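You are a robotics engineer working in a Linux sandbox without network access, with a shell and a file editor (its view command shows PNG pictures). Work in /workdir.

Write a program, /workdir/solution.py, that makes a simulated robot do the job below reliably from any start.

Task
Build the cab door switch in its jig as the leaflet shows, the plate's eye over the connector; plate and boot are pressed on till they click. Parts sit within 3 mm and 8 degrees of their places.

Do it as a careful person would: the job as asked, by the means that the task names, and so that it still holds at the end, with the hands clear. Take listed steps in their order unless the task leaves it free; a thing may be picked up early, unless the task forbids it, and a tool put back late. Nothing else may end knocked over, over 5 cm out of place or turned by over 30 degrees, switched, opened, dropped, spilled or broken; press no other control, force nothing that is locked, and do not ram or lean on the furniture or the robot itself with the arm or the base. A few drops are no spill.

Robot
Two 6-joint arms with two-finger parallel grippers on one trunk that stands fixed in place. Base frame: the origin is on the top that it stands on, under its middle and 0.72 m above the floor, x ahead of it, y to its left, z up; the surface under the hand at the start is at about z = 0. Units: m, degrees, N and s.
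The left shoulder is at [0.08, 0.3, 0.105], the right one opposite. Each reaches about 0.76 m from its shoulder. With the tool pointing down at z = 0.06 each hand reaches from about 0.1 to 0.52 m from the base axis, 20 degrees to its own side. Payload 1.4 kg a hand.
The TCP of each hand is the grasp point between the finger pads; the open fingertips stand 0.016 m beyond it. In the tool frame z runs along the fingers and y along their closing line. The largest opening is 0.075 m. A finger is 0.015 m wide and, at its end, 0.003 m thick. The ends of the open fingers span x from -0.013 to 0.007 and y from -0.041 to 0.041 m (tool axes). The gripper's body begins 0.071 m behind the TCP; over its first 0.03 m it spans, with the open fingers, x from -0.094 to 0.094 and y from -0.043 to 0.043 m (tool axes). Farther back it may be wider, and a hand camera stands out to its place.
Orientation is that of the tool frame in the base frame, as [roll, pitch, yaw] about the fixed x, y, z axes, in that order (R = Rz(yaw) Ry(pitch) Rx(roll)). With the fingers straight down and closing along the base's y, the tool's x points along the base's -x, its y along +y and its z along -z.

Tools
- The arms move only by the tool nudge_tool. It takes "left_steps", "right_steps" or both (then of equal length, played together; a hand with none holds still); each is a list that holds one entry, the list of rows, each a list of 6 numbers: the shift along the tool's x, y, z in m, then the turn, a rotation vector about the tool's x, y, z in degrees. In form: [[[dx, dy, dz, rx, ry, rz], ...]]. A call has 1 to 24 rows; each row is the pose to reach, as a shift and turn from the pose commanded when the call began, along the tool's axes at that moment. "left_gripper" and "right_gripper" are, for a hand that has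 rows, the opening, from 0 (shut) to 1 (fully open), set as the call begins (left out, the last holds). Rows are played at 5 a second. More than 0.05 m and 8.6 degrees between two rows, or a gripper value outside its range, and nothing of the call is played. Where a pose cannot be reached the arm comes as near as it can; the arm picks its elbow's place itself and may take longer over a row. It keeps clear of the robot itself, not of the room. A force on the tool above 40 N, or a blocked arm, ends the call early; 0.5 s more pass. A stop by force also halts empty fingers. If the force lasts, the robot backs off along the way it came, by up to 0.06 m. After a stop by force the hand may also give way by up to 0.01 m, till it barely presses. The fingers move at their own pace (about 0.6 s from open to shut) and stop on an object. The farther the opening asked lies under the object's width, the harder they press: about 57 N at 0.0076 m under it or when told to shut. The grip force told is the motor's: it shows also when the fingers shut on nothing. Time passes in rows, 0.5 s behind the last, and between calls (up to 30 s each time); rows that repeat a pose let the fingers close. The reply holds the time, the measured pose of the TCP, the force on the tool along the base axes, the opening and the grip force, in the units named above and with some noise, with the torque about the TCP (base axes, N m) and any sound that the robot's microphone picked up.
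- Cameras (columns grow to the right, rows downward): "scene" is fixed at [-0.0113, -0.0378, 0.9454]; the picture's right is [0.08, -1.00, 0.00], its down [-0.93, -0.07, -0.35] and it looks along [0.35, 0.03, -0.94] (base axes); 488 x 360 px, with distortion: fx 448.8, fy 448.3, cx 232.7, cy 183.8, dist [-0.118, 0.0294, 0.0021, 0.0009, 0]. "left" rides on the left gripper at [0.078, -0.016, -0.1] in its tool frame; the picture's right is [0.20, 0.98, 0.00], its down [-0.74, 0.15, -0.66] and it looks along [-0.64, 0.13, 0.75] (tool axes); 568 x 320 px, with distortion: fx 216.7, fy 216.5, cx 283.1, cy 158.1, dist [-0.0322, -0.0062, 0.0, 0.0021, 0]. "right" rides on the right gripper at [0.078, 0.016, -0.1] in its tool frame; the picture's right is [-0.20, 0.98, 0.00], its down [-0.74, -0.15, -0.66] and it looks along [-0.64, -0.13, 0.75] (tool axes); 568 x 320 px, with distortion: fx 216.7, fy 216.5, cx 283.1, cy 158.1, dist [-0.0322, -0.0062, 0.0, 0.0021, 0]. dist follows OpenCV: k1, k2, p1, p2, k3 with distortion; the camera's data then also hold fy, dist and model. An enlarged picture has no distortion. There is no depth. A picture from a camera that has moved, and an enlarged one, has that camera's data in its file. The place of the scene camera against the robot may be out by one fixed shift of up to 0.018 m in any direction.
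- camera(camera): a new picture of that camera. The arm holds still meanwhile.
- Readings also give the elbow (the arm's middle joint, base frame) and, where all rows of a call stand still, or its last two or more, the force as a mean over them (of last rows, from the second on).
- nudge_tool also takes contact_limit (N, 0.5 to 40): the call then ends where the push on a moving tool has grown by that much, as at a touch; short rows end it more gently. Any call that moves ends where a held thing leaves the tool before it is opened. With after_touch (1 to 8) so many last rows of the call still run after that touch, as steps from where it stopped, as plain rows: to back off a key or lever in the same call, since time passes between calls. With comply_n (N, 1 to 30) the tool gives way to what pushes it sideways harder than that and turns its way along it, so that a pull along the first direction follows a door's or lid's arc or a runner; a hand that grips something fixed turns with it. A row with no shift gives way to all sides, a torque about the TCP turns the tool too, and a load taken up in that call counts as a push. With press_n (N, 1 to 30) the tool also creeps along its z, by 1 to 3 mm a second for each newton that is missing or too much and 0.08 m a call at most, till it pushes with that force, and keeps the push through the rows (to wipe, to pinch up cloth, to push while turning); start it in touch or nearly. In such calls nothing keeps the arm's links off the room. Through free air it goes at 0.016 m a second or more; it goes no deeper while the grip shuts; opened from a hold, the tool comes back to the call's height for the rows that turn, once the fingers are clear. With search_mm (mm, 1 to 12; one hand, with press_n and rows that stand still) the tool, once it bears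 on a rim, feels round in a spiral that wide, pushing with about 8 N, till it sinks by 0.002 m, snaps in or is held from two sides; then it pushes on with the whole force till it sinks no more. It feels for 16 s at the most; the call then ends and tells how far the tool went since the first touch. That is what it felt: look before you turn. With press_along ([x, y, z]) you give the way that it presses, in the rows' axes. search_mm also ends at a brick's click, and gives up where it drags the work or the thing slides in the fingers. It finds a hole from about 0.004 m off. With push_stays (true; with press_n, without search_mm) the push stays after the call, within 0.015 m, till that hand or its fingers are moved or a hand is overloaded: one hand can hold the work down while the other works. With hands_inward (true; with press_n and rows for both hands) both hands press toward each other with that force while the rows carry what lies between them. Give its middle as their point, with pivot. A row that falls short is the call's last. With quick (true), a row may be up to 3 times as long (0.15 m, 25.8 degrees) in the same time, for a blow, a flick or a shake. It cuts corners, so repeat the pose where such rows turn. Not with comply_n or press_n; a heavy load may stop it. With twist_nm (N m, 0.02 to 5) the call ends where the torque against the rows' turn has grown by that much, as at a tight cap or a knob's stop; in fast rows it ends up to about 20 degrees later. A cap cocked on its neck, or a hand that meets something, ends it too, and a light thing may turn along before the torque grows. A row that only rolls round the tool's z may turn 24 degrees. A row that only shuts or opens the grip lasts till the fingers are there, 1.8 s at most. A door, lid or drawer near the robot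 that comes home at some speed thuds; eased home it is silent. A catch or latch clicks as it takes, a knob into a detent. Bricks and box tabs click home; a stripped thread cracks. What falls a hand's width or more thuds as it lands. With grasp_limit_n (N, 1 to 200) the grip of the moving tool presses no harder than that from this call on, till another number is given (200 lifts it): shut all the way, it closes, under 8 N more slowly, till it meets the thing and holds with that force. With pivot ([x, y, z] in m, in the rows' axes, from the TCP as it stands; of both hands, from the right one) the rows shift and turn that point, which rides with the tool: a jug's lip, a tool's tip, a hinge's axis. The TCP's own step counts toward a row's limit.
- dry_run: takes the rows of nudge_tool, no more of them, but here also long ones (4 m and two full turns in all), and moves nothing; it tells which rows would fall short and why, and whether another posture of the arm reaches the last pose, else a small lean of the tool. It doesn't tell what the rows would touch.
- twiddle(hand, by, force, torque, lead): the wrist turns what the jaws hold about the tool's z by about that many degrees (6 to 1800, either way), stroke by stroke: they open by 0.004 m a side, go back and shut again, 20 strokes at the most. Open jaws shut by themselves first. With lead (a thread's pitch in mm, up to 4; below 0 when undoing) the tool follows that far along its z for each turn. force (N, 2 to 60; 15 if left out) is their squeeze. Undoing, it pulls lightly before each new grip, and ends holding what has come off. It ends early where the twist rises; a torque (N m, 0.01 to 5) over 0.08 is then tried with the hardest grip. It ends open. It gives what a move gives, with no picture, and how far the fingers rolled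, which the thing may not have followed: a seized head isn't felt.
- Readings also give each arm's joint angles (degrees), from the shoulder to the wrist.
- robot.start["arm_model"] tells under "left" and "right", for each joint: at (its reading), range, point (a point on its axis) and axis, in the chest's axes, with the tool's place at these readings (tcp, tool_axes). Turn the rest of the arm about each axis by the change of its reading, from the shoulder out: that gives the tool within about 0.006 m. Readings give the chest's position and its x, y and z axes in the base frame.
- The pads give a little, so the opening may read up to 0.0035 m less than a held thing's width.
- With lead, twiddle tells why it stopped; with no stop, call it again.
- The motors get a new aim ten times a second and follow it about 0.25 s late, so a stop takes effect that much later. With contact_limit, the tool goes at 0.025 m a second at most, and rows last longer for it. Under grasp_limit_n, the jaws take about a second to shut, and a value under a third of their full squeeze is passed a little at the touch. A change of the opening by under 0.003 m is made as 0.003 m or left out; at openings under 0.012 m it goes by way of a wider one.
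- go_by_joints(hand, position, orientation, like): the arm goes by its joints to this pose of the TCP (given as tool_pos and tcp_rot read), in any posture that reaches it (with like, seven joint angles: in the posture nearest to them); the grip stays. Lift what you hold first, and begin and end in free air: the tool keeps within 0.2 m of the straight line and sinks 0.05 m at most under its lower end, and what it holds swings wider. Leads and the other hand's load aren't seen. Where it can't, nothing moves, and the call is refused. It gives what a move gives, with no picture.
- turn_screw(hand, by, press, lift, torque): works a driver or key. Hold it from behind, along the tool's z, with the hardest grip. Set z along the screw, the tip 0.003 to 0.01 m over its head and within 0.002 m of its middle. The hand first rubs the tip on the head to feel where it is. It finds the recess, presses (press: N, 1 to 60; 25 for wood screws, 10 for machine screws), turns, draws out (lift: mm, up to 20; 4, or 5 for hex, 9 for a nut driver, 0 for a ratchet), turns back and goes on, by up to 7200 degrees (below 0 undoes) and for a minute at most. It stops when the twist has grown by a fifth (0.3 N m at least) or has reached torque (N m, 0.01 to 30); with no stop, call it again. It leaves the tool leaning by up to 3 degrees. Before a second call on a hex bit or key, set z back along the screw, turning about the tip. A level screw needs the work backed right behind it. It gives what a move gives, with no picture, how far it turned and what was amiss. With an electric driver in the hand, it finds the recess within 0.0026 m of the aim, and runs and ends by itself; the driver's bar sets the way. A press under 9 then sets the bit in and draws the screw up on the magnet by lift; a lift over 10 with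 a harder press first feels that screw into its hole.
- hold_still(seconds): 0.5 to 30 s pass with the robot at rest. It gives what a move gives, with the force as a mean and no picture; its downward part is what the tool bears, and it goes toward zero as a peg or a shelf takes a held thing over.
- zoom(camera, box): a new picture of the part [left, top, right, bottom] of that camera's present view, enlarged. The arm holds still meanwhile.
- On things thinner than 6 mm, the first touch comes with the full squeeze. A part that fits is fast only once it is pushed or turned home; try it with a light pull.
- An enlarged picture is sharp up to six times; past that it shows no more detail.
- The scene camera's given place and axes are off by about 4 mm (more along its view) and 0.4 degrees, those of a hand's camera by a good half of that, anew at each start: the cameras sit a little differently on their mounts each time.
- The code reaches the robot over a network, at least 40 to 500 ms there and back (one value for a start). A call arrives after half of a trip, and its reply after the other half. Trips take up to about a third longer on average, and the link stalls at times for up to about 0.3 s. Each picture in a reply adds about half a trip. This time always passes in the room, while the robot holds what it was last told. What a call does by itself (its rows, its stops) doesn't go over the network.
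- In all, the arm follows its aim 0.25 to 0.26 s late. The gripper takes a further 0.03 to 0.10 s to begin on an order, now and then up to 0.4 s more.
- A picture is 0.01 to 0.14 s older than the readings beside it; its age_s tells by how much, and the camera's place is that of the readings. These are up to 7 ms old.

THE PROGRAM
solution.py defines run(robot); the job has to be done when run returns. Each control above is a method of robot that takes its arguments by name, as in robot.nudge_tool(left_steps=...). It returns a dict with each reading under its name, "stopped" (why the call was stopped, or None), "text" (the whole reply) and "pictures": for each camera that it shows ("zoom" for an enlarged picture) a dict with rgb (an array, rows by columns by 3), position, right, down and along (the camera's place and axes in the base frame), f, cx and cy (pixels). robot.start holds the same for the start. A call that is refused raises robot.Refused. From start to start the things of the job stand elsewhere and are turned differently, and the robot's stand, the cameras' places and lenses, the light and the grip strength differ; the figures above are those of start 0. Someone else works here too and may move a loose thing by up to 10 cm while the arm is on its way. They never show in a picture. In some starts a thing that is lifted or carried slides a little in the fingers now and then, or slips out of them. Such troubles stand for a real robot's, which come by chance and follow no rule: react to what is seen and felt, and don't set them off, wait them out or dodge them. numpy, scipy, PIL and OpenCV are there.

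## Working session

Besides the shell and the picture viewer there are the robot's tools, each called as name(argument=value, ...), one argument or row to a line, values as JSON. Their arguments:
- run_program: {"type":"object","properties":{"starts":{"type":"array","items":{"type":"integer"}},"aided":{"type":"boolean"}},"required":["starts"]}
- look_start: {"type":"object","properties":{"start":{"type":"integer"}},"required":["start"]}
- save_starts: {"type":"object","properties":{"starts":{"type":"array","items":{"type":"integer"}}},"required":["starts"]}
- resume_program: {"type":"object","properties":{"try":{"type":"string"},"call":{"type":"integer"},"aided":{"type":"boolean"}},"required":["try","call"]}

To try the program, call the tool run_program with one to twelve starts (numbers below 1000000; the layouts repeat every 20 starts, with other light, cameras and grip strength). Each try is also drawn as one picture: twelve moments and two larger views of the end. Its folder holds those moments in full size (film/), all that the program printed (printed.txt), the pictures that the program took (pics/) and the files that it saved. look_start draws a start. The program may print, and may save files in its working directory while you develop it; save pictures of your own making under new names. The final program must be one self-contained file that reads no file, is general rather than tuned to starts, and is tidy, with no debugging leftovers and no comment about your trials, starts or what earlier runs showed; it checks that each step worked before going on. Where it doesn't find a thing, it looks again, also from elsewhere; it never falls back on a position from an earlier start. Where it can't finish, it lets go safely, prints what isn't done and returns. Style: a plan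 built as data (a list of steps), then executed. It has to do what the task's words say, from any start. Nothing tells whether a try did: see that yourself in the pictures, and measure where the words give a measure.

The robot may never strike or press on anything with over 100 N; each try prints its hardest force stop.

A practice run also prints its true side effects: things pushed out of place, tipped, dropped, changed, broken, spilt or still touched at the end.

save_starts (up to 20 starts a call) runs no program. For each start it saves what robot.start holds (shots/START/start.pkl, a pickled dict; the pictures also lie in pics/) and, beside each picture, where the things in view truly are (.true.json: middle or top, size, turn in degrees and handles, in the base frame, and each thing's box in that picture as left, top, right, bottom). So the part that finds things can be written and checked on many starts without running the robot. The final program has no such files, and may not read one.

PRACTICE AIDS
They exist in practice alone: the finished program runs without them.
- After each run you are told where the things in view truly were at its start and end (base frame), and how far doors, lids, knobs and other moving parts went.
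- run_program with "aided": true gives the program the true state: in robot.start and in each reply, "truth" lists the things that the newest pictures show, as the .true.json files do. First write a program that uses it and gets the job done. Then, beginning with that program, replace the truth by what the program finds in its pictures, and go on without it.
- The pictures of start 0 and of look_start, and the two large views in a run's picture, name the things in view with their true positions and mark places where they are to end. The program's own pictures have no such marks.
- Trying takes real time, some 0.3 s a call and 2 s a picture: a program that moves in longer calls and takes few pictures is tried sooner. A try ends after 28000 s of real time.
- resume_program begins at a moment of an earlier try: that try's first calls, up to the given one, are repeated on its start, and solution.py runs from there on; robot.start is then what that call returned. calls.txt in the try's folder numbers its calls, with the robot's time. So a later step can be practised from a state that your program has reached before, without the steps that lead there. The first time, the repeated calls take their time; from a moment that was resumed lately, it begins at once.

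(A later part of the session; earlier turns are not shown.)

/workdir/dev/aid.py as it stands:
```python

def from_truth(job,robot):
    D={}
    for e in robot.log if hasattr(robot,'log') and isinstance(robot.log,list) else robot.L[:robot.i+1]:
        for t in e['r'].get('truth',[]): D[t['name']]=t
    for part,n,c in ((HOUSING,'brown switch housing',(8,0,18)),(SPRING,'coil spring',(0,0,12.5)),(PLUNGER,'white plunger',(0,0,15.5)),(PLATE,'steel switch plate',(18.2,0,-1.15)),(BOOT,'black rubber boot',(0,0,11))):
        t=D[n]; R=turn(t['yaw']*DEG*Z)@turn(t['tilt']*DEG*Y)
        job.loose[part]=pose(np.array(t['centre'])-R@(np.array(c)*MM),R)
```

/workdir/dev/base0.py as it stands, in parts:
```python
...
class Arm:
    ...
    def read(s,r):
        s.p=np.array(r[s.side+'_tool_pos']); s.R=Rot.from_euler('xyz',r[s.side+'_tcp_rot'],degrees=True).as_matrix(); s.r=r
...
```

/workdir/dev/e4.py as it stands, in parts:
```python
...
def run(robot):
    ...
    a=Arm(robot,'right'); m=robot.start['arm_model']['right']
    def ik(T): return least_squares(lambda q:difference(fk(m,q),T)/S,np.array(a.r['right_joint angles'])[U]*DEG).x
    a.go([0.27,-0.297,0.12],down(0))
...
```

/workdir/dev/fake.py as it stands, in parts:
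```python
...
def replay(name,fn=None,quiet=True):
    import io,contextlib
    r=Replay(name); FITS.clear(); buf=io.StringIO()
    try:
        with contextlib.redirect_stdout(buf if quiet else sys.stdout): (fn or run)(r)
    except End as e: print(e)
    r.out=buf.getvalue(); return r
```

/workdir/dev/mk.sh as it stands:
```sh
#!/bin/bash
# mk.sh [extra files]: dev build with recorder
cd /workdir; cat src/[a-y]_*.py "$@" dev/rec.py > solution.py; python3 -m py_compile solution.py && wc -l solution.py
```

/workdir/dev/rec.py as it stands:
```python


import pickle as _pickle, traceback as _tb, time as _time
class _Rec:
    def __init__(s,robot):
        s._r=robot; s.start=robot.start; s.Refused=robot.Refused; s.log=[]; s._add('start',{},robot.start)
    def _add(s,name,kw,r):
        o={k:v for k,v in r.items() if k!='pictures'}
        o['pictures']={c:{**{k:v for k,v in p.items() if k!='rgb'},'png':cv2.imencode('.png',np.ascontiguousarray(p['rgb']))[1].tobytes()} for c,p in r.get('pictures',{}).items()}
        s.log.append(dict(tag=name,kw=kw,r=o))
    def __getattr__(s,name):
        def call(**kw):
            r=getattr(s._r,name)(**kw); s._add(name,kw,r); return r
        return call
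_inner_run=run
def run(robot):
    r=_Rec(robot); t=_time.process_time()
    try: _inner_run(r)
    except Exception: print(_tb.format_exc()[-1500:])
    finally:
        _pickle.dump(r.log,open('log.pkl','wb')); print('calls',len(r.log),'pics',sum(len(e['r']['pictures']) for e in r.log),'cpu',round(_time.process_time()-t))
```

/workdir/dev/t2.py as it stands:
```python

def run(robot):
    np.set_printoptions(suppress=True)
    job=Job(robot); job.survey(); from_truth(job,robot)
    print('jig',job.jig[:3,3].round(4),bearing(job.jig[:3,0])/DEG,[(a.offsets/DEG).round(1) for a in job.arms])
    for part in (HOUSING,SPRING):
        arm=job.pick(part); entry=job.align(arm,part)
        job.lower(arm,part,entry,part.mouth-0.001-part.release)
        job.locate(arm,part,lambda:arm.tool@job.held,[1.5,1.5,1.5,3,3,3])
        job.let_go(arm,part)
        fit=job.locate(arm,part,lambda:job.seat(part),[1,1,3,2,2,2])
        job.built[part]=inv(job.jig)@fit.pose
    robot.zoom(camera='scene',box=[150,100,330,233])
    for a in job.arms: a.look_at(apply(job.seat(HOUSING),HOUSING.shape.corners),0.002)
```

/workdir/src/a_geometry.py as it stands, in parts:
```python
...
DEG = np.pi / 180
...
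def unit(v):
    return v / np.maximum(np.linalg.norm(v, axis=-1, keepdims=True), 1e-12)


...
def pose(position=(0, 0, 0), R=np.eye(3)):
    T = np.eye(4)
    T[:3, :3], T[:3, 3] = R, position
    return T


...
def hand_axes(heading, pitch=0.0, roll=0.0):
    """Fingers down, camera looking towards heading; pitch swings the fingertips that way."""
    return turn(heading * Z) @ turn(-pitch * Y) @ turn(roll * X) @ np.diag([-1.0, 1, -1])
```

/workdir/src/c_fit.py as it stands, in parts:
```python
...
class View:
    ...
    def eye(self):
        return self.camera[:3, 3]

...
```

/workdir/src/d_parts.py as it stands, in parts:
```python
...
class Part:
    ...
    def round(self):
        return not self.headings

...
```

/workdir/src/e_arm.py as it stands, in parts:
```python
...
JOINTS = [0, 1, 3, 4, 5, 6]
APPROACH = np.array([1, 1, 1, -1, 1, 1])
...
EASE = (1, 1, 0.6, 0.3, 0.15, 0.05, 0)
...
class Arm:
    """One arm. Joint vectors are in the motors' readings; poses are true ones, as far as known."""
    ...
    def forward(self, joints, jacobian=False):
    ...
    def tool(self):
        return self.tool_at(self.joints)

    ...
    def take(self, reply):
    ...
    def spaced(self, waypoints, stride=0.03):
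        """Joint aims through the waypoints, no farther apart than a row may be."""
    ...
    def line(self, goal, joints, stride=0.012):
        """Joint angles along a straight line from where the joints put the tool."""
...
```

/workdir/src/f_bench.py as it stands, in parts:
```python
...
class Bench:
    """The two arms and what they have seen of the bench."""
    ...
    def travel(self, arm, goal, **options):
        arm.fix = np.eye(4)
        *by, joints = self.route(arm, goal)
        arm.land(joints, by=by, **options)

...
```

View /workdir/tmp/a.png

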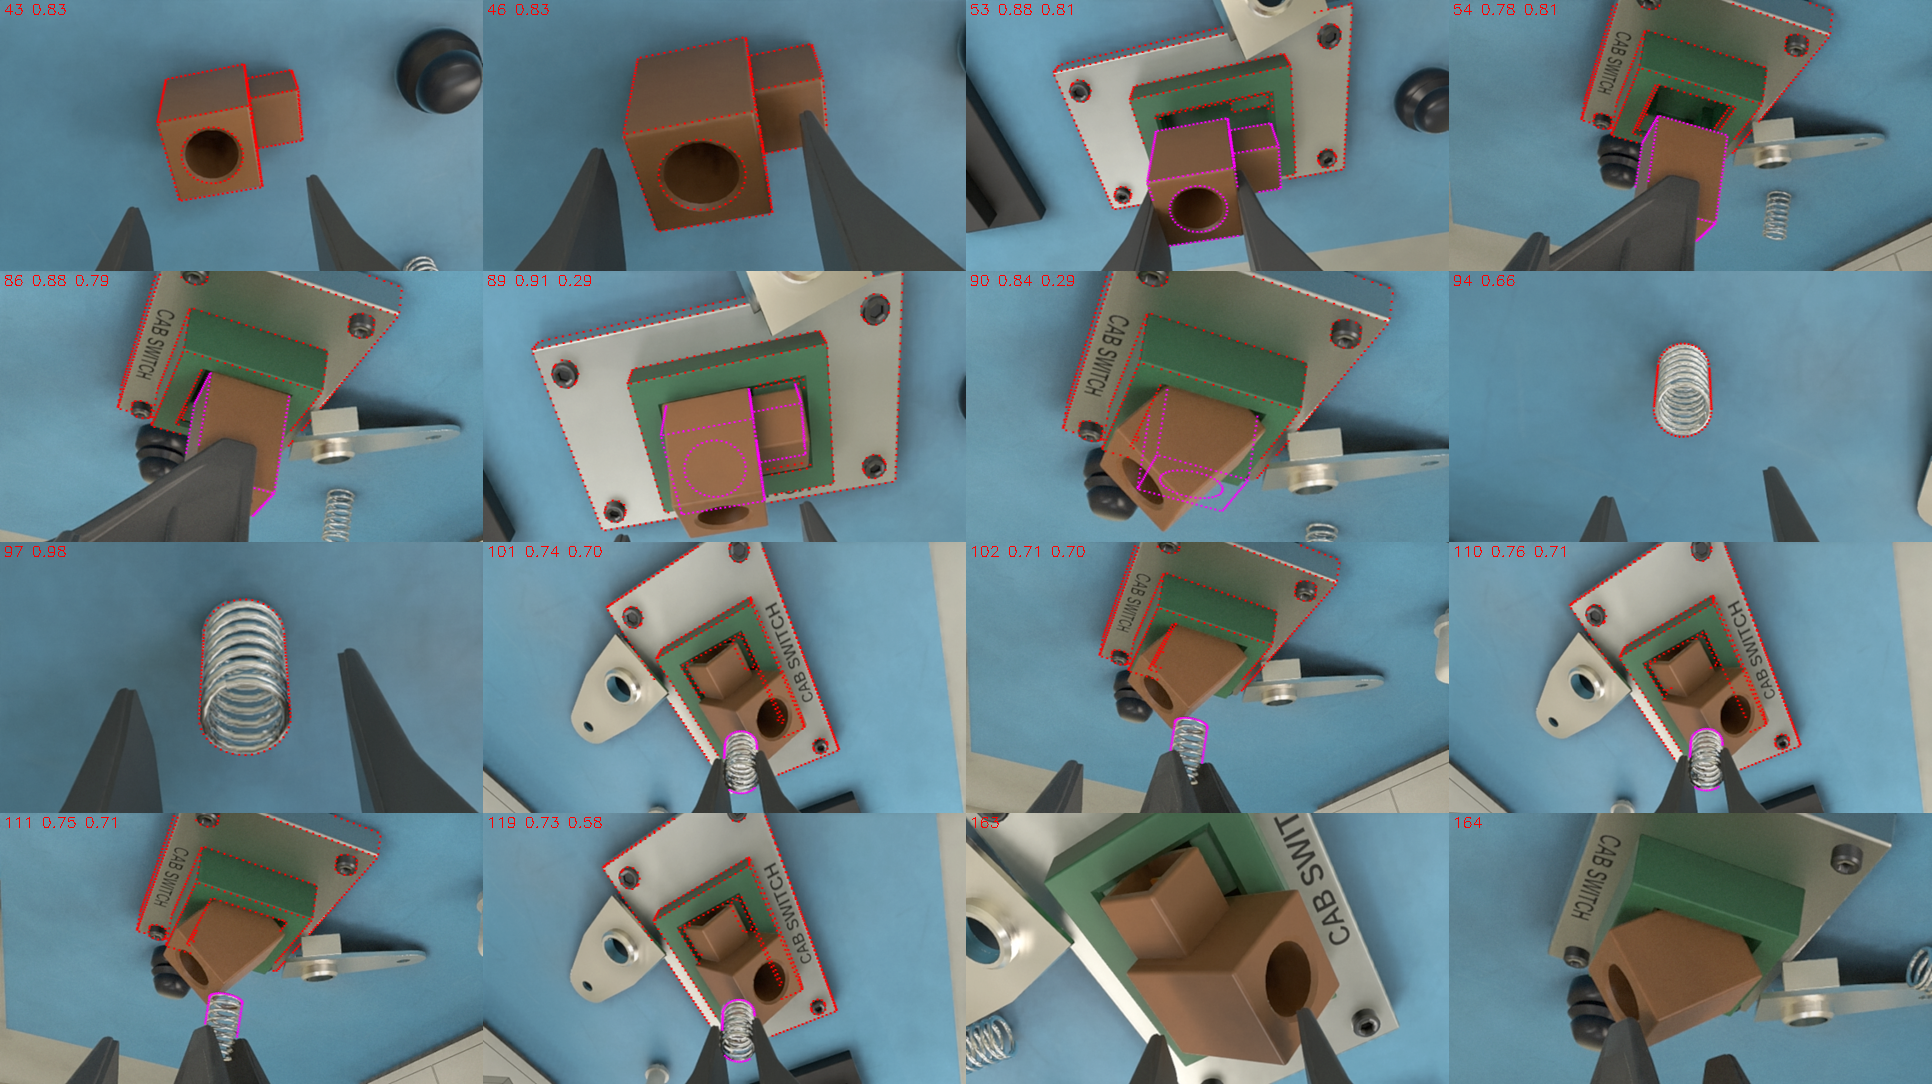

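```bash
cd /workdir; cat >> dev/fake.py <<'E'
MOVES=[]
_play=Arm.play
def play(self,aims,*a,**k):
    q0,a0=self.joints,self.aim; r=_play(self,aims,*a,**k)
    MOVES.append(dict(i=self.robot.i,side=self.side,q0=q0,a0=a0,aims=np.array(aims),q=self.joints,F=self.force,M=np.array(self.reply[self.side+'_moment']),arm=self,said=r)); return r
Arm.play=play
E
cat > tmp/v.py <<'E'
exec(open('/workdir/dev/fake.py').read()); exec(open('dev/aid.py').read()); exec(open('dev/t2.py').read())
r=replay('011_start12')
for m in MOVES:
    if 55<=m['i']<=88: print(m['i'],m['side'][0],len(m['aims']),'dq',((m['q']-m['q0'])/DEG).round(2),'lag',((m['aims'][-1]-m['q'])/DEG).round(2),m['F'],m['M'])
print(m['arm'].joints/DEG)
E
python3 tmp/v.py
```

```text
55 r 7 dq [-0.03 -1.03  3.11 -3.08  0.24 -0.81] lag [ 0.17  0.48  0.03 -0.12  0.19  0.13] [ 0.4 -0.7 -0.5] [-0.01  0.    0.04]
56 r 7 dq [ 0.21  0.18  0.16 -0.48 -0.32  0.01] lag [-0.03  0.3  -0.13  0.13  0.34  0.12] [-0.1 -1.2  0.1] [-0.01  0.03  0.04]
57 r 7 dq [-0.21  0.06 -0.03  0.41  0.01 -0.11] lag [ 0.17  0.24 -0.1  -0.33  0.72  0.23] [ 0.7 -0.6 -0.2] [-0.01  0.04 -0.02]
58 r 7 dq [ 0.01  0.04 -0.01  0.17  0.51 -0.  ] lag [ 0.16  0.2  -0.09 -0.61  0.21  0.23] [ 0.2 -0.6 -0.5] [-0.03  0.05  0.03]
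59 r 7 dq [ 0.1  -0.04  0.19 -0.71 -0.37  0.01] lag [ 0.07  0.25 -0.28 -0.12  0.47  0.22] [0.4 0.6 0.3] [0.01 0.02 0.  ]
60 r 7 dq [ 0.1   0.07 -0.09 -0.17  0.32  0.14] lag [-0.03  0.18 -0.19  0.06  0.29  0.08] [0.6 0.  0.2] [-0.01 -0.02  0.02]
61 r 7 dq [ 0.01  0.07 -0.04  0.7   0.24  0.19] lag [-0.04  0.11 -0.15 -0.62  0.05 -0.12] [-0.8 -0.9 -0.7] [ 0.02  0.01 -0.02]
64 r 7 dq [-0.04  0.01 -0.01 -0.62 -0.3  -0.01] lag [ 0.01  0.1  -0.14 -0.14  0.53 -0.11] [-0.2  0.3 -0.5] [ 0.    0.04 -0.05]
65 r 7 dq [-0.07  0.06 -0.    0.05  0.31 -0.  ] lag [ 0.08  0.04 -0.14 -0.03  0.22 -0.11] [-0.8 -0.7 -0.6] [-0.03 -0.02 -0.04]
66 r 7 dq [ 0.1   0.01  0.01  0.5  -0.27 -0.05] lag [-0.02  0.03 -0.15 -0.39  0.37 -0.06] [ 1.3 -1.2 -1.1] [ 0.    0.   -0.02]
67 r 7 dq [ 0.02  0.01 -0.08 -0.26  0.26  0.  ] lag [-0.04  0.02 -0.07 -0.27  0.11 -0.06] [-0.2 -0.2 -0.4] [ 0.02  0.01 -0.01]
68 r 7 dq [-0.05 -0.04  0.04  0.51 -0.38 -0.11] lag [ 0.01  0.06 -0.11 -0.7   0.63  0.05] [ 0.6 -0.4  0.5] [0.03 0.05 0.03]
69 r 7 dq [ 0.03  0.02  0.03 -0.93  0.2  -0.04] lag [-0.02  0.04 -0.14 -0.01  0.45  0.09] [ 1.   0.5 -0.6] [-0.01  0.04  0.01]
72 r 7 dq [-0.37 -0.4  -0.39  0.91 -0.35 -0.08] lag [ 0.32  0.52  0.13 -0.27  0.61  0.38] [-0.4  0.3 -0.1] [ 0.01 -0.01  0.02]
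73 r 7 dq [ 0.27  0.4   0.17 -0.13 -0.    0.13] lag [ 0.05  0.13 -0.04 -0.14  0.37  0.25] [-0.3 -1.1  0.6] [ 0.05  0.03 -0.02]
74 r 7 dq [ 0.05  0.05 -0.06  0.27  0.04  0.23] lag [ 0.    0.07  0.02 -0.64  0.68  0.02] [-0.5 -0.2  0. ] [0.02 0.04 0.02]
75 r 7 dq [ 0.03 -0.03  0.02 -0.53  0.38  0.01] lag [-0.03  0.1  -0.   -0.24  0.49  0.01] [0.6 0.3 1.1] [-0.02  0.03  0.  ]
76 r 7 dq [-0.06  0.03  0.    0.4   0.11 -0.03] lag [ 0.03  0.07 -0.   -0.57  0.38  0.04] [-0.1 -0.2 -0.2] [-0.06  0.06  0.  ]
77 r 7 dq [-0.12  0.05 -0.03  0.01 -0.41 -0.05] lag [ 0.16  0.02  0.03 -0.69  0.69  0.1 ] [ 0.7 -1.3 -0.1] [-0.01  0.01  0.01]
78 r 7 dq [-0.    0.    0.   -0.43  0.5  -0.12] lag [ 0.16  0.02  0.03 -0.34  0.19  0.21] [-0.1 -0.9 -0.4] [-0.04  0.    0.03]
81 r 7 dq [ 0.06  0.01 -0.03  0.24 -0.33 -0.01] lag [ 0.11  0.01  0.06 -0.48  0.55  0.23] [-0.1  0.   0.7] [0.02 0.01 0.  ]
84 r 11 dq [ 0.15  0.18  0.54 -0.91  0.23  0.12] lag [-0.05  1.34  1.49 -2.19  0.32  0.1 ] [-1.3 -0.1  9.1] [0.01 0.19 0.05]
87 r 2 dq [ 0.07 -0.07 -0.1   0.18 -0.01 -0.02] lag [-0.12  1.42  1.59 -2.37  0.34  0.12] [ 0.3 -0.3  0.1] [0.01 0.03 0.  ]
88 r 9 dq [-0.02 -0.7  -6.91  8.48 -0.01 -0.11] lag [ 0.04 -0.55 -0.69  0.38  0.01  0.13] [-0.6  0.3 -0.3] [-0.01  0.    0.02]
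[63.93968228 25.26686533 84.09241271 65.70187479 85.7919148  -7.97921398]
```

```bash
cd /workdir; cat > dev/t3.py <<'E'

def run(robot):
    np.set_printoptions(suppress=True,linewidth=150)
    b=Bench(robot); arm=b.arms[0]; rng=np.random.default_rng(1)
    arm.play(arm.spaced(arm.line(pose([0.24, *arm.tool[1:3, 3]], arm.tool[:3, :3]), arm.joints, 0.03)))
    b.travel(arm,pose([0.23,0.0,0.085],hand_axes(1.0)))
    q0=arm.joints; A=APPROACH*DEG
    def alt(a): return [x*(-1)**k for k,x in enumerate(a)]
    prof={'ease':[1.5*x for x in EASE],'step1.5':[1.5,1.5,1.5,0,0],'step2.5':[2.4,2.4,2.4,0,0],'ramp':[2.4,2.4,1.6,.8,0,0],
      'dither1':alt([1.6,1.5,1.4,1.3,1.2,1.1,1,.9,.8,.7,.6,.5,.4,.3,.2,.1])+[0],
      'dither2':[x for y in alt([1.2,1.05,.9,.8,.7,.6,.5,.4,.3,.2,.1]) for x in (y,y)]+[0],
      'dither3':alt([1.2,1.2,1.1,1.1,1,1,.9,.9,.8,.8,.7,.7,.6,.6,.5,.5,.4,.4,.3,.3,.2,.2,.1])+[0]}
    for n,p in prof.items():
        E=[]
        for k in range(7):
            q=q0+rng.normal(0,0.5,6)*DEG
            arm.play([q-s*A for s in p]); E.append((q-arm.joints)/A)
        print(n,np.mean(E,0).round(2),np.std(E,0).round(2))
    for k in range(2):
        q=q0+rng.normal(0,0.5,6)*DEG; arm.play([q-s*A for s in prof['ramp']]); print('wait 0',((q-arm.joints)/A).round(2))
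        for t in (1,3,10,20):
            arm.take(robot.hold_still(seconds=t)); print('wait',t,((q-arm.joints)/A).round(2))
    for j in (5,4,3):
      for k in range(2):
        q=q0+rng.normal(0,0.5,6)*DEG; arm.play([q-s*A for s in prof['ramp']]); print('shake',j,((q-arm.joints)/A).round(2),end=' ')
        arm.play([q+s*DEG*np.eye(6)[j] for s in alt([2.5]*20)]+[q]); print(((q-arm.joints)/A).round(2))
E
dev/mk.sh dev/t3.py
```

```text
1109 solution.py
```

run_program(
  starts=[12],
  aided=true,
)

```text
start 12: the program ran to its end; ended at 277 s after 73 calls; force stops 0; side effects: none; picture: runs/012_start12/film.png
truly, at the start (base frame, m): brown switch housing middle [0.197, -0.151, 0.018], turned 81.0 degrees; coil spring middle [0.3, -0.094, 0.013], turned -131.0 degrees; white plunger middle [0.309, 0.071, 0.015], turned 145.0 degrees; steel switch plate middle [0.282, -0.009, 0.009], turned 17.0 degrees; black rubber boot middle [0.208, -0.081, 0.011], turned 165.0 degrees; grey switch cover middle [0.301, 0.256, 0.008], turned -16.0 degrees; grey switch cover middle [0.292, 0.331, 0.008], turned 6.0 degrees; red thumb screw middle [0.318, 0.44, 0.024], turned -90.0 degrees; red thumb screw middle [0.318, 0.48, 0.024], turned -90.0 degrees; leaflet middle [0.487, 0.5, 0.133], turned -90.0 degrees; grey switch cover middle [0.191, 0.258, 0.008], turned 11.0 degrees; screw holder middle [0.318, 0.5, 0.008], turned -90.0 degrees; grey switch cover middle [0.182, 0.323, 0.008], turned -10.0 degrees; small kit board middle [0.238, 0.145, 0.011], turned -90.0 degrees; red thumb screw middle [0.318, 0.52, 0.024], turned -90.0 degrees; leaflet middle [0.482, -0.013, 0.133], turned -92.0 degrees
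truly, at the end (base frame, m): brown switch housing middle [0.197, -0.151, 0.018], turned 81.0 degrees; coil spring middle [0.3, -0.094, 0.013], turned -131.0 degrees; white plunger middle [0.309, 0.071, 0.015], turned 145.0 degrees; steel switch plate middle [0.282, -0.009, 0.009], turned 17.0 degrees; black rubber boot middle [0.208, -0.081, 0.011], turned 165.0 degrees; small kit board middle [0.238, 0.145, 0.011], turned -90.0 degrees; grey switch cover middle [0.301, 0.256, 0.008], turned -16.0 degrees; grey switch cover middle [0.292, 0.331, 0.008], turned 6.0 degrees; red thumb screw middle [0.318, 0.44, 0.024], turned -90.0 degrees; red thumb screw middle [0.318, 0.48, 0.024], turned -90.0 degrees; leaflet middle [0.487, 0.5, 0.133], turned -90.0 degrees; leaflet middle [0.482, -0.013, 0.133], turned -92.0 degrees; grey switch cover middle [0.191, 0.258, 0.008], turned 11.0 degrees; screw holder middle [0.318, 0.5, 0.008], turned -90.0 degrees; grey switch cover middle [0.182, 0.323, 0.008], turned -10.0 degrees; boot tip middle [0.168, 0.325, 0.018], slid to 0.0 (shut 0.0, open 0.004)
truly, parts that move: boot tip slides from 0 (shut) to 4 (open) mm: 0 at the start, 0 to 0 on the way, 0 at the end
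ease [0.13 0.58 0.04 0.08 0.37 0.25] [0.1  0.1  0.19 0.19 0.05 0.06]
step1.5 [0.11 0.64 0.49 0.32 0.18 0.14] [0.12 0.2  0.53 0.36 0.07 0.08]
step2.5 [0.35 0.87 0.32 0.29 0.24 0.48] [0.12 0.11 0.21 0.2  0.1  0.19]
ramp [ 0.16  0.8  -0.22 -0.06  0.32  0.29] [0.17 0.24 0.42 0.22 0.16 0.16]
dither1 [-0.04  0.02  0.    0.11 -0.07  0.04] [0.09 0.17 0.28 0.25 0.09 0.12]
dither2 [ 0.01 -0.11 -0.11 -0.05 -0.05 -0.06] [0.05 0.14 0.25 0.13 0.07 0.09]
dither3 [-0.11  0.02 -0.13 -0.02 -0.09 -0.09] [0.04 0.13 0.18 0.18 0.06 0.1 ]
wait 0 [0.07 0.69 0.61 0.69 0.29 0.09]
wait 1 [0.05 0.68 0.62 0.72 0.3  0.08]
wait 3 [0.05 0.67 0.59 0.71 0.3  0.08]
wait 10 [0.09 0.64 0.48 0.69 0.29 0.11]
wait 20 [0.09 0.53 0.46 0.67 0.24 0.11]
wait 0 [-0.05  0.33  0.5   0.37  0.25  0.18]
wait 1 [-0.06  0.32  0.51  0.35  0.25  0.17]
wait 3 [-0.07  0.29  0.51  0.37  0.25  0.12]
wait 10 [-0.12  0.25  0.5   0.38  0.2   0.14]
wait 20 [-0.15  0.23  0.5   0.35  0.2   0.13]
shake 5 [ 0.41  0.94 -0.23  0.05  0.37  0.66] [ 0.28  0.3  -0.22 -0.09  0.15  0.5 ]
shake 5 [ 0.22  1.04 -0.25  0.03  0.37  0.35] [ 0.06  0.42 -0.28 -0.14  0.05  0.32]
shake 4 [0.12 0.47 0.46 0.33 0.13 0.09] [-0.02  0.03  0.13 -0.06  0.15 -0.04]
shake 4 [0.29 0.44 0.15 0.04 0.16 0.42] [-0.12  0.33 -0.29 -0.17  0.07  0.02]
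shake 3 [ 0.04  0.62 -0.27 -0.06  0.31  0.27] [ 0.01  0.14 -0.19  0.11  0.01  0.05]
shake 3 [ 0.12  0.76 -0.28 -0.1   0.15  0.43] [-0.09  0.25 -0.5  -0.9  -0.06 -0.03]
calls 74 pics 3 cpu 1
```

```bash
cd /workdir; cat > tmp/v.py <<'E'
exec(open('/workdir/dev/fake.py').read()); exec(open('dev/t3.py').read())
r=replay('012_start12')
M=MOVES[2:2+49]; arm=M[0]['arm']
for k in range(7):
    E=[]
    for m in M[7*k:7*k+7]:
        d=(arm.forward(m['aims'][-1])[:3,3]-arm.forward(m['q'])[:3,3])*1000; u=unit(arm.forward(m['q'])[:3,3]*[1,1,0]-arm.base)
        E.append([d@u,d@np.cross(Z,u),d[2]])
    print(k,np.mean(E,0).round(2),np.std(E,0).round(2),np.array(E)[:,0].round(1))
for m in M[:7]: print(np.array(r.L[m['i']]['r']['right_joint angles'])[JOINTS],(m['q']/DEG).round(2))
E
python3 tmp/v.py; ls -la --time-style=full-iso runs/011_start12 runs/010_start0 runs/012_start12 | grep -E "solution|film.png|log"
```

```text
0 [-0.01 -0.13 -3.51] [0.64 0.64 1.13] [-0.4 -0.5  1.3 -0.5 -0.4  0.6 -0.2]
1 [-1.01  0.28 -5.64] [0.93 0.94 1.36] [ 0.4  0.2 -1.5 -0.8 -1.8 -1.1 -2.4]
2 [-0.43  1.78 -6.35] [0.45 0.88 0.99] [ 0.3 -0.6 -1.3 -0.5 -0.1 -0.5 -0.3]
3 [ 0.54  0.23 -3.69] [0.92 1.06 1.56] [ 0.8 -0.3  0.   1.2  2.3 -0.1 -0.3]
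4 [ 0.44  0.   -0.23] [0.8  0.54 1.62] [-0.7  1.2  0.7 -0.7  0.5  1.4  0.7]
5 [0.34 0.18 1.07] [0.87 0.45 0.63] [ 0.7  1.4 -0.3  1.4 -0.9  0.7 -0.6]
6 [ 0.46 -0.49  0.34] [0.42 0.34 1.25] [ 0.4 -0.2  1.1  0.4  0.1  0.9  0.6]
[60.2 26.  81.4 71.7 90.1  2.7] [60.23 26.01 81.42 71.74 90.12  2.66]
[59.7 26.  81.7 72.3 89.8  2.6] [59.67 25.95 81.66 72.29 89.81  2.58]
[59.7 25.8 81.3 72.7 89.7  2.2] [59.69 25.74 81.32 72.75 89.69  2.24]
[59.7 25.6 81.2 72.3 90.4  2.9] [59.72 25.55 81.18 72.3  90.42  2.91]
[58.7 24.5 81.2 72.2 89.8  2.5] [58.69 24.5  81.16 72.19 89.8   2.49]
[61.3 25.1 81.  73.7 90.1  2.8] [61.32 25.09 81.   73.71 90.11  2.75]
[59.9 24.8 81.  72.8 89.1  2.2] [59.95 24.83 81.02 72.81 89.12  2.17]
-rw-r--r--  1 agent agent 1362379 1970-01-01 00:00:00.000000000 +0000 film.png
-rw-r--r--  1 agent agent 5774232 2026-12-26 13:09:31.657560047 +0000 log.pkl
-rw-r--r--  1 agent agent   33295 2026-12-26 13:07:39.197095732 +0000 solution.py
-rw-r--r--  1 agent agent  1461134 1970-01-01 00:00:00.000000000 +0000 film.png
-rw-r--r--  1 agent agent 13937761 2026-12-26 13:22:23.013592582 +0000 log.pkl
-rw-r--r--  1 agent agent    52143 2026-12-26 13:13:39.771257625 +0000 solution.py
-rw-r--r--  1 agent agent 1379695 1970-01-01 00:00:00.000000000 +0000 film.png
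-rw-r--r--  1 agent agent 1123055 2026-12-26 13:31:32.848934269 +0000 log.pkl
-rw-r--r--  1 agent agent   52438 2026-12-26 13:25:17.866278371 +0000 solution.py
```

```bash
cd /workdir && ls -la . src dev runs && wc -l src/*.py && cat src/a_geometry.py src/b_shapes.py
```

```text
.:
total 92
drwxr-xr-x 10 agent agent  4096 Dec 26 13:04 .
drwxr-xr-x 22 root  root   4096 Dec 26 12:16 ..
drwxr-xr-x  2 agent agent  4096 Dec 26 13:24 __pycache__
drwxr-xr-x  2 agent agent  4096 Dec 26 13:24 dev
drwxr-xr-x  2 agent agent  4096 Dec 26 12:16 pics
drwxr-xr-x 15 agent agent  4096 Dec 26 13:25 runs
drwxr-xr-x 22 agent agent  4096 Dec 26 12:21 shots
-rw-r--r--  1 agent agent 52438 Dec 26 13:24 solution.py
drwxr-xr-x  2 agent agent  4096 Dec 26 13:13 src
drwxr-xr-x  3 agent agent  4096 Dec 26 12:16 start0
drwxr-xr-x  2 agent agent  4096 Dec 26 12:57 tmp

dev:
total 76
drwxr-xr-x  2 agent agent 4096 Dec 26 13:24 .
drwxr-xr-x 10 agent agent 4096 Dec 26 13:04 ..
-rw-r--r--  1 agent agent  547 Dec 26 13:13 aid.py
-rw-r--r--  1 agent agent 2696 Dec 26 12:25 base0.py
-rw-r--r--  1 agent agent 6216 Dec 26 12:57 dims.py
-rw-r--r--  1 agent agent  779 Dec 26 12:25 e1.py
-rw-r--r--  1 agent agent 1710 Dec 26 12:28 e2.py
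-rw-r--r--  1 agent agent 1932 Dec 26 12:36 e3.py
-rw-r--r--  1 agent agent 1629 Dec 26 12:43 e4.py
-rw-r--r--  1 agent agent  873 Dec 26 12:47 e5.py
-rw-r--r--  1 agent agent 3465 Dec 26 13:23 fake.py
-rw-r--r--  1 agent agent 1500 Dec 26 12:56 lib.py
-rwxr-xr-x  1 agent agent  177 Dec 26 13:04 mk.sh
-rw-r--r--  1 agent agent  981 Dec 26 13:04 rec.py
-rw-r--r--  1 agent agent  154 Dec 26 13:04 t1.py
-rw-r--r--  1 agent agent  734 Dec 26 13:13 t2.py
-rw-r--r--  1 agent agent 1576 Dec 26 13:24 t3.py
-rw-r--r--  1 agent agent  386 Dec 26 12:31 util.py

runs:
total 60
drwxr-xr-x 15 agent agent 4096 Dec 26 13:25 .
drwxr-xr-x 10 agent agent 4096 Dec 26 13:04 ..
drwxr-xr-x  3 agent agent 4096 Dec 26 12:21 002_start1
drwxr-xr-x  4 agent agent 4096 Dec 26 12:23 003_start12
drwxr-xr-x  4 agent agent 4096 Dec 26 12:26 004_start12
drwxr-xr-x  4 agent agent 4096 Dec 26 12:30 005_start12
drwxr-xr-x  4 agent agent 4096 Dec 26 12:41 006_start12
drwxr-xr-x  4 agent agent 4096 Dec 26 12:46 007_start32
drwxr-xr-x  4 agent agent 4096 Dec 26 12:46 007_start52
drwxr-xr-x  4 agent agent 4096 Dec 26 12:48 008_start19
drwxr-xr-x  4 agent agent 4096 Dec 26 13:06 009_start0
drwxr-xr-x  4 agent agent 4096 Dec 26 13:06 009_start7
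drwxr-xr-x  4 agent agent 4096 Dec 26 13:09 010_start0
drwxr-xr-x  4 agent agent 4096 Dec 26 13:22 011_start12
drwxr-xr-x  4 agent agent 4096 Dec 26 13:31 012_start12

src:
total 76
drwxr-xr-x  2 agent agent  4096 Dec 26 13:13 .
drwxr-xr-x 10 agent agent  4096 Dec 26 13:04 ..
-rw-r--r--  1 agent agent  2003 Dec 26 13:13 a_geometry.py
-rw-r--r--  1 agent agent  4647 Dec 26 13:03 b_shapes.py
-rw-r--r--  1 agent agent  9760 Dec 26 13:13 c_fit.py
-rw-r--r--  1 agent agent  5489 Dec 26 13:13 d_parts.py
-rw-r--r--  1 agent agent  8817 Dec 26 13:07 e_arm.py
-rw-r--r--  1 agent agent  6730 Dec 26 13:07 f_bench.py
-rw-r--r--  1 agent agent 12435 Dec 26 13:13 h_job.py
   83 src/a_geometry.py
   97 src/b_shapes.py
  192 src/c_fit.py
  130 src/d_parts.py
  193 src/e_arm.py
  138 src/f_bench.py
  229 src/h_job.py
 1062 total
import copy
import itertools
from dataclasses import dataclass, field
from functools import lru_cache

import cv2
import numpy as np
from scipy.optimize import least_squares
from scipy.spatial import ConvexHull
from scipy.spatial.transform import Rotation

MM = 1e-3
DEG = np.pi / 180
STEP = np.repeat([MM, DEG], 3)
X, Y, Z = np.eye(3)


# ---------------------------------------------------------------- poses (4 x 4 matrices)

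def unit(v):
    return v / np.maximum(np.linalg.norm(v, axis=-1, keepdims=True), 1e-12)


def turn(vector):
    return cv2.Rodrigues(np.asarray(vector, float))[0]


def turn_vector(R):
    return Rotation.from_matrix(R).as_rotvec()


def turn_onto(a, b):
    """The smallest rotation that takes direction a to direction b."""
    axis = np.cross(a, b)
    if np.linalg.norm(axis) < 1e-9:
        axis = np.cross(a, [0.48, 0.6, 0.64])
    return turn(unit(axis) * angle(a, b))


def angle(a, b):
    return np.arctan2(np.linalg.norm(np.cross(a, b)), np.dot(a, b))


def bearing(v):
    return np.arctan2(v[1], v[0])


def wrap(a):
    return (a + np.pi) % (2 * np.pi) - np.pi


def pose(position=(0, 0, 0), R=np.eye(3)):
    T = np.eye(4)
    T[:3, :3], T[:3, 3] = R, position
    return T


def inv(T):
    return pose(-T[:3, :3].T @ T[:3, 3], T[:3, :3].T)


def apply(T, points):
    return np.asarray(points, float) @ T[:3, :3].T + T[:3, 3]


def shifted(T, shift):
    return pose(T[:3, 3] + shift, T[:3, :3])


def moved(T, step):
    """T shifted by step[:3] and turned about its own origin by step[3:], in the outer axes."""
    return pose(T[:3, 3] + step[:3], turn(step[3:]) @ T[:3, :3])


def difference(A, B):
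    """The step with moved(B, step) == A."""
    return np.r_[A[:3, 3] - B[:3, 3], turn_vector(A[:3, :3] @ B[:3, :3].T)]


def hand_axes(heading, pitch=0.0, roll=0.0):
    """Fingers down, camera looking towards heading; pitch swings the fingertips that way."""
    return turn(heading * Z) @ turn(-pitch * Y) @ turn(roll * X) @ np.diag([-1.0, 1, -1])


# ---------------------------------------------------------------- shapes

class Shape:
    """The edges, round outlines and convex pieces of a thing. Built in mm, kept in m.

    An edge point shows where its two faces look to different sides of the line of sight; a sharp
    edge is given two opposite faces, so that it always shows.
    """

    def __init__(self, spacing=1.5):
        self.spacing = spacing
        self.edges = np.zeros((0, 4, 3))
        self.round = np.zeros((0, 6))
        self.corners = np.zeros((0, 3))
        self.solids = []

    def shares(self, length):
        n = max(2, int(round(length / self.spacing)))
        return (np.arange(n)[:, None] + 0.5) / n

    def add(self, points, tangents, faces):
        self.edges = np.vstack([self.edges, np.stack(np.broadcast_arrays(points * MM, unit(tangents), *faces), 1)])

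    def line(self, *corners, faces=(Z, -Z)):
        for a, b in zip(np.array(corners, float), np.array(corners[1:], float)):
            self.add(a + self.shares(np.linalg.norm(b - a)) * (b - a), b - a, faces)

    def loop(self, outline, z):
        self.line(*[(x, y, z) for x, y in list(outline) + [outline[0]]])

    def ring(self, radius, z, x=0.0, y=0.0, arc=(0, 360), slopes=((0, 1), (0, -1))):
        a = (arc[0] + (arc[1] - arc[0]) * self.shares(radius * (arc[1] - arc[0]) * DEG)) * DEG
        out = np.cos(a) * X + np.sin(a) * Y
        self.add([x, y, z] + radius * out, np.cross(Z, out), [nr * out + nz * Z for nr, nz in slopes])

    def solid(self, corners):
        corners = np.array(corners, float) * MM
        self.solids.append(np.unique(ConvexHull(corners).equations.round(7), axis=0))
        self.corners = np.vstack([self.corners, corners])

    def block(self, xs, ys, zs, edges=True):
        self.solid(list(itertools.product(xs, ys, zs)))
        if edges:
            outline = rectangle(xs, ys)
            for z in zs:
                self.loop(outline, z)
            for x, y in outline:
                self.line((x, y, zs[0]), (x, y, zs[1]))

    def post(self, profile, x=0.0, y=0.0):
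        a = np.arange(16) * np.pi / 8
        self.solid([(x + r * np.cos(b), y + r * np.sin(b), z) for r, z in profile for b in a])

    def lathe(self, profile, x=0.0, y=0.0):
        """A convex body of revolution about an upright axis; profile is (radius, z) from the bottom up."""
        self.post(profile, x, y)
        profile = np.array(profile, float)
        sides = np.diff(profile, axis=0)
        slopes = np.vstack([(0, -1), unit(sides[:, ::-1] * [1, -1]), (0, 1)])
        for k, (radius, z) in enumerate(profile):
            self.ring(radius, z, x, y, slopes=slopes[k:k + 2])
        for start, side, slope in zip(profile, sides, slopes[1:]):
            along = start + self.shares(np.linalg.norm(side)) * side
            self.round = np.vstack([self.round, np.c_[along * MM, np.tile([x * MM, y * MM, *slope], (len(along), 1))]])

    def outline(self, eye):
        """Edge points and their directions as seen from eye, and which of them show."""
        r, z, x, y, nr, nz = np.repeat(self.round, 2, axis=0).T
        cos = (r * nr - nz * (eye[2] - z)) / np.maximum(nr * np.hypot(eye[0] - x, eye[1] - y), 1e-9)
        a = np.arctan2(eye[1] - y, eye[0] - x) + np.arccos(np.clip(cos, -1, 1)) * np.tile([1, -1], len(self.round))
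        rim = np.c_[x + r * np.cos(a), y + r * np.sin(a), z]
        along = unit(np.cross(np.c_[nr * np.cos(a), nr * np.sin(a), nz], rim - eye))
        points, tangents, first, second = self.edges.transpose(1, 0, 2)
        shows = (first * (eye - points)).sum(axis=1) * (second * (eye - points)).sum(axis=1) <= 0
        return np.vstack([points, rim]), np.vstack([tangents, along]), np.r_[shows, np.abs(cos) < 1]

    def hides(self, eye, points, grow=-0.15 * MM):
        """Which points lie behind or inside the shape, grown by the given margin."""
        hidden = np.zeros(len(points), bool)
        for planes in self.solids:
            gap = planes[:, :3] @ eye + planes[:, 3] - grow
            rate = (points - eye) @ planes[:, :3].T
            t = -gap / np.where(np.abs(rate) < 1e-12, 1e-12, rate)
            enter = np.where(rate < 0, t, 0).max(axis=1)
            leave = np.where(rate >= 0, t, 1).min(axis=1)
            hidden |= enter < np.minimum(leave, 1)
        return hidden

    def gap_to(self, points):
        """A lower bound of each point's distance from the shape; negative inside."""
        return np.min([(points @ p[:, :3].T + p[:, 3]).max(axis=1) for p in self.solids], axis=0)


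def rectangle(xs, ys):
    return [(xs[0], ys[0]), (xs[1], ys[0]), (xs[1], ys[1]), (xs[0], ys[1])]
```

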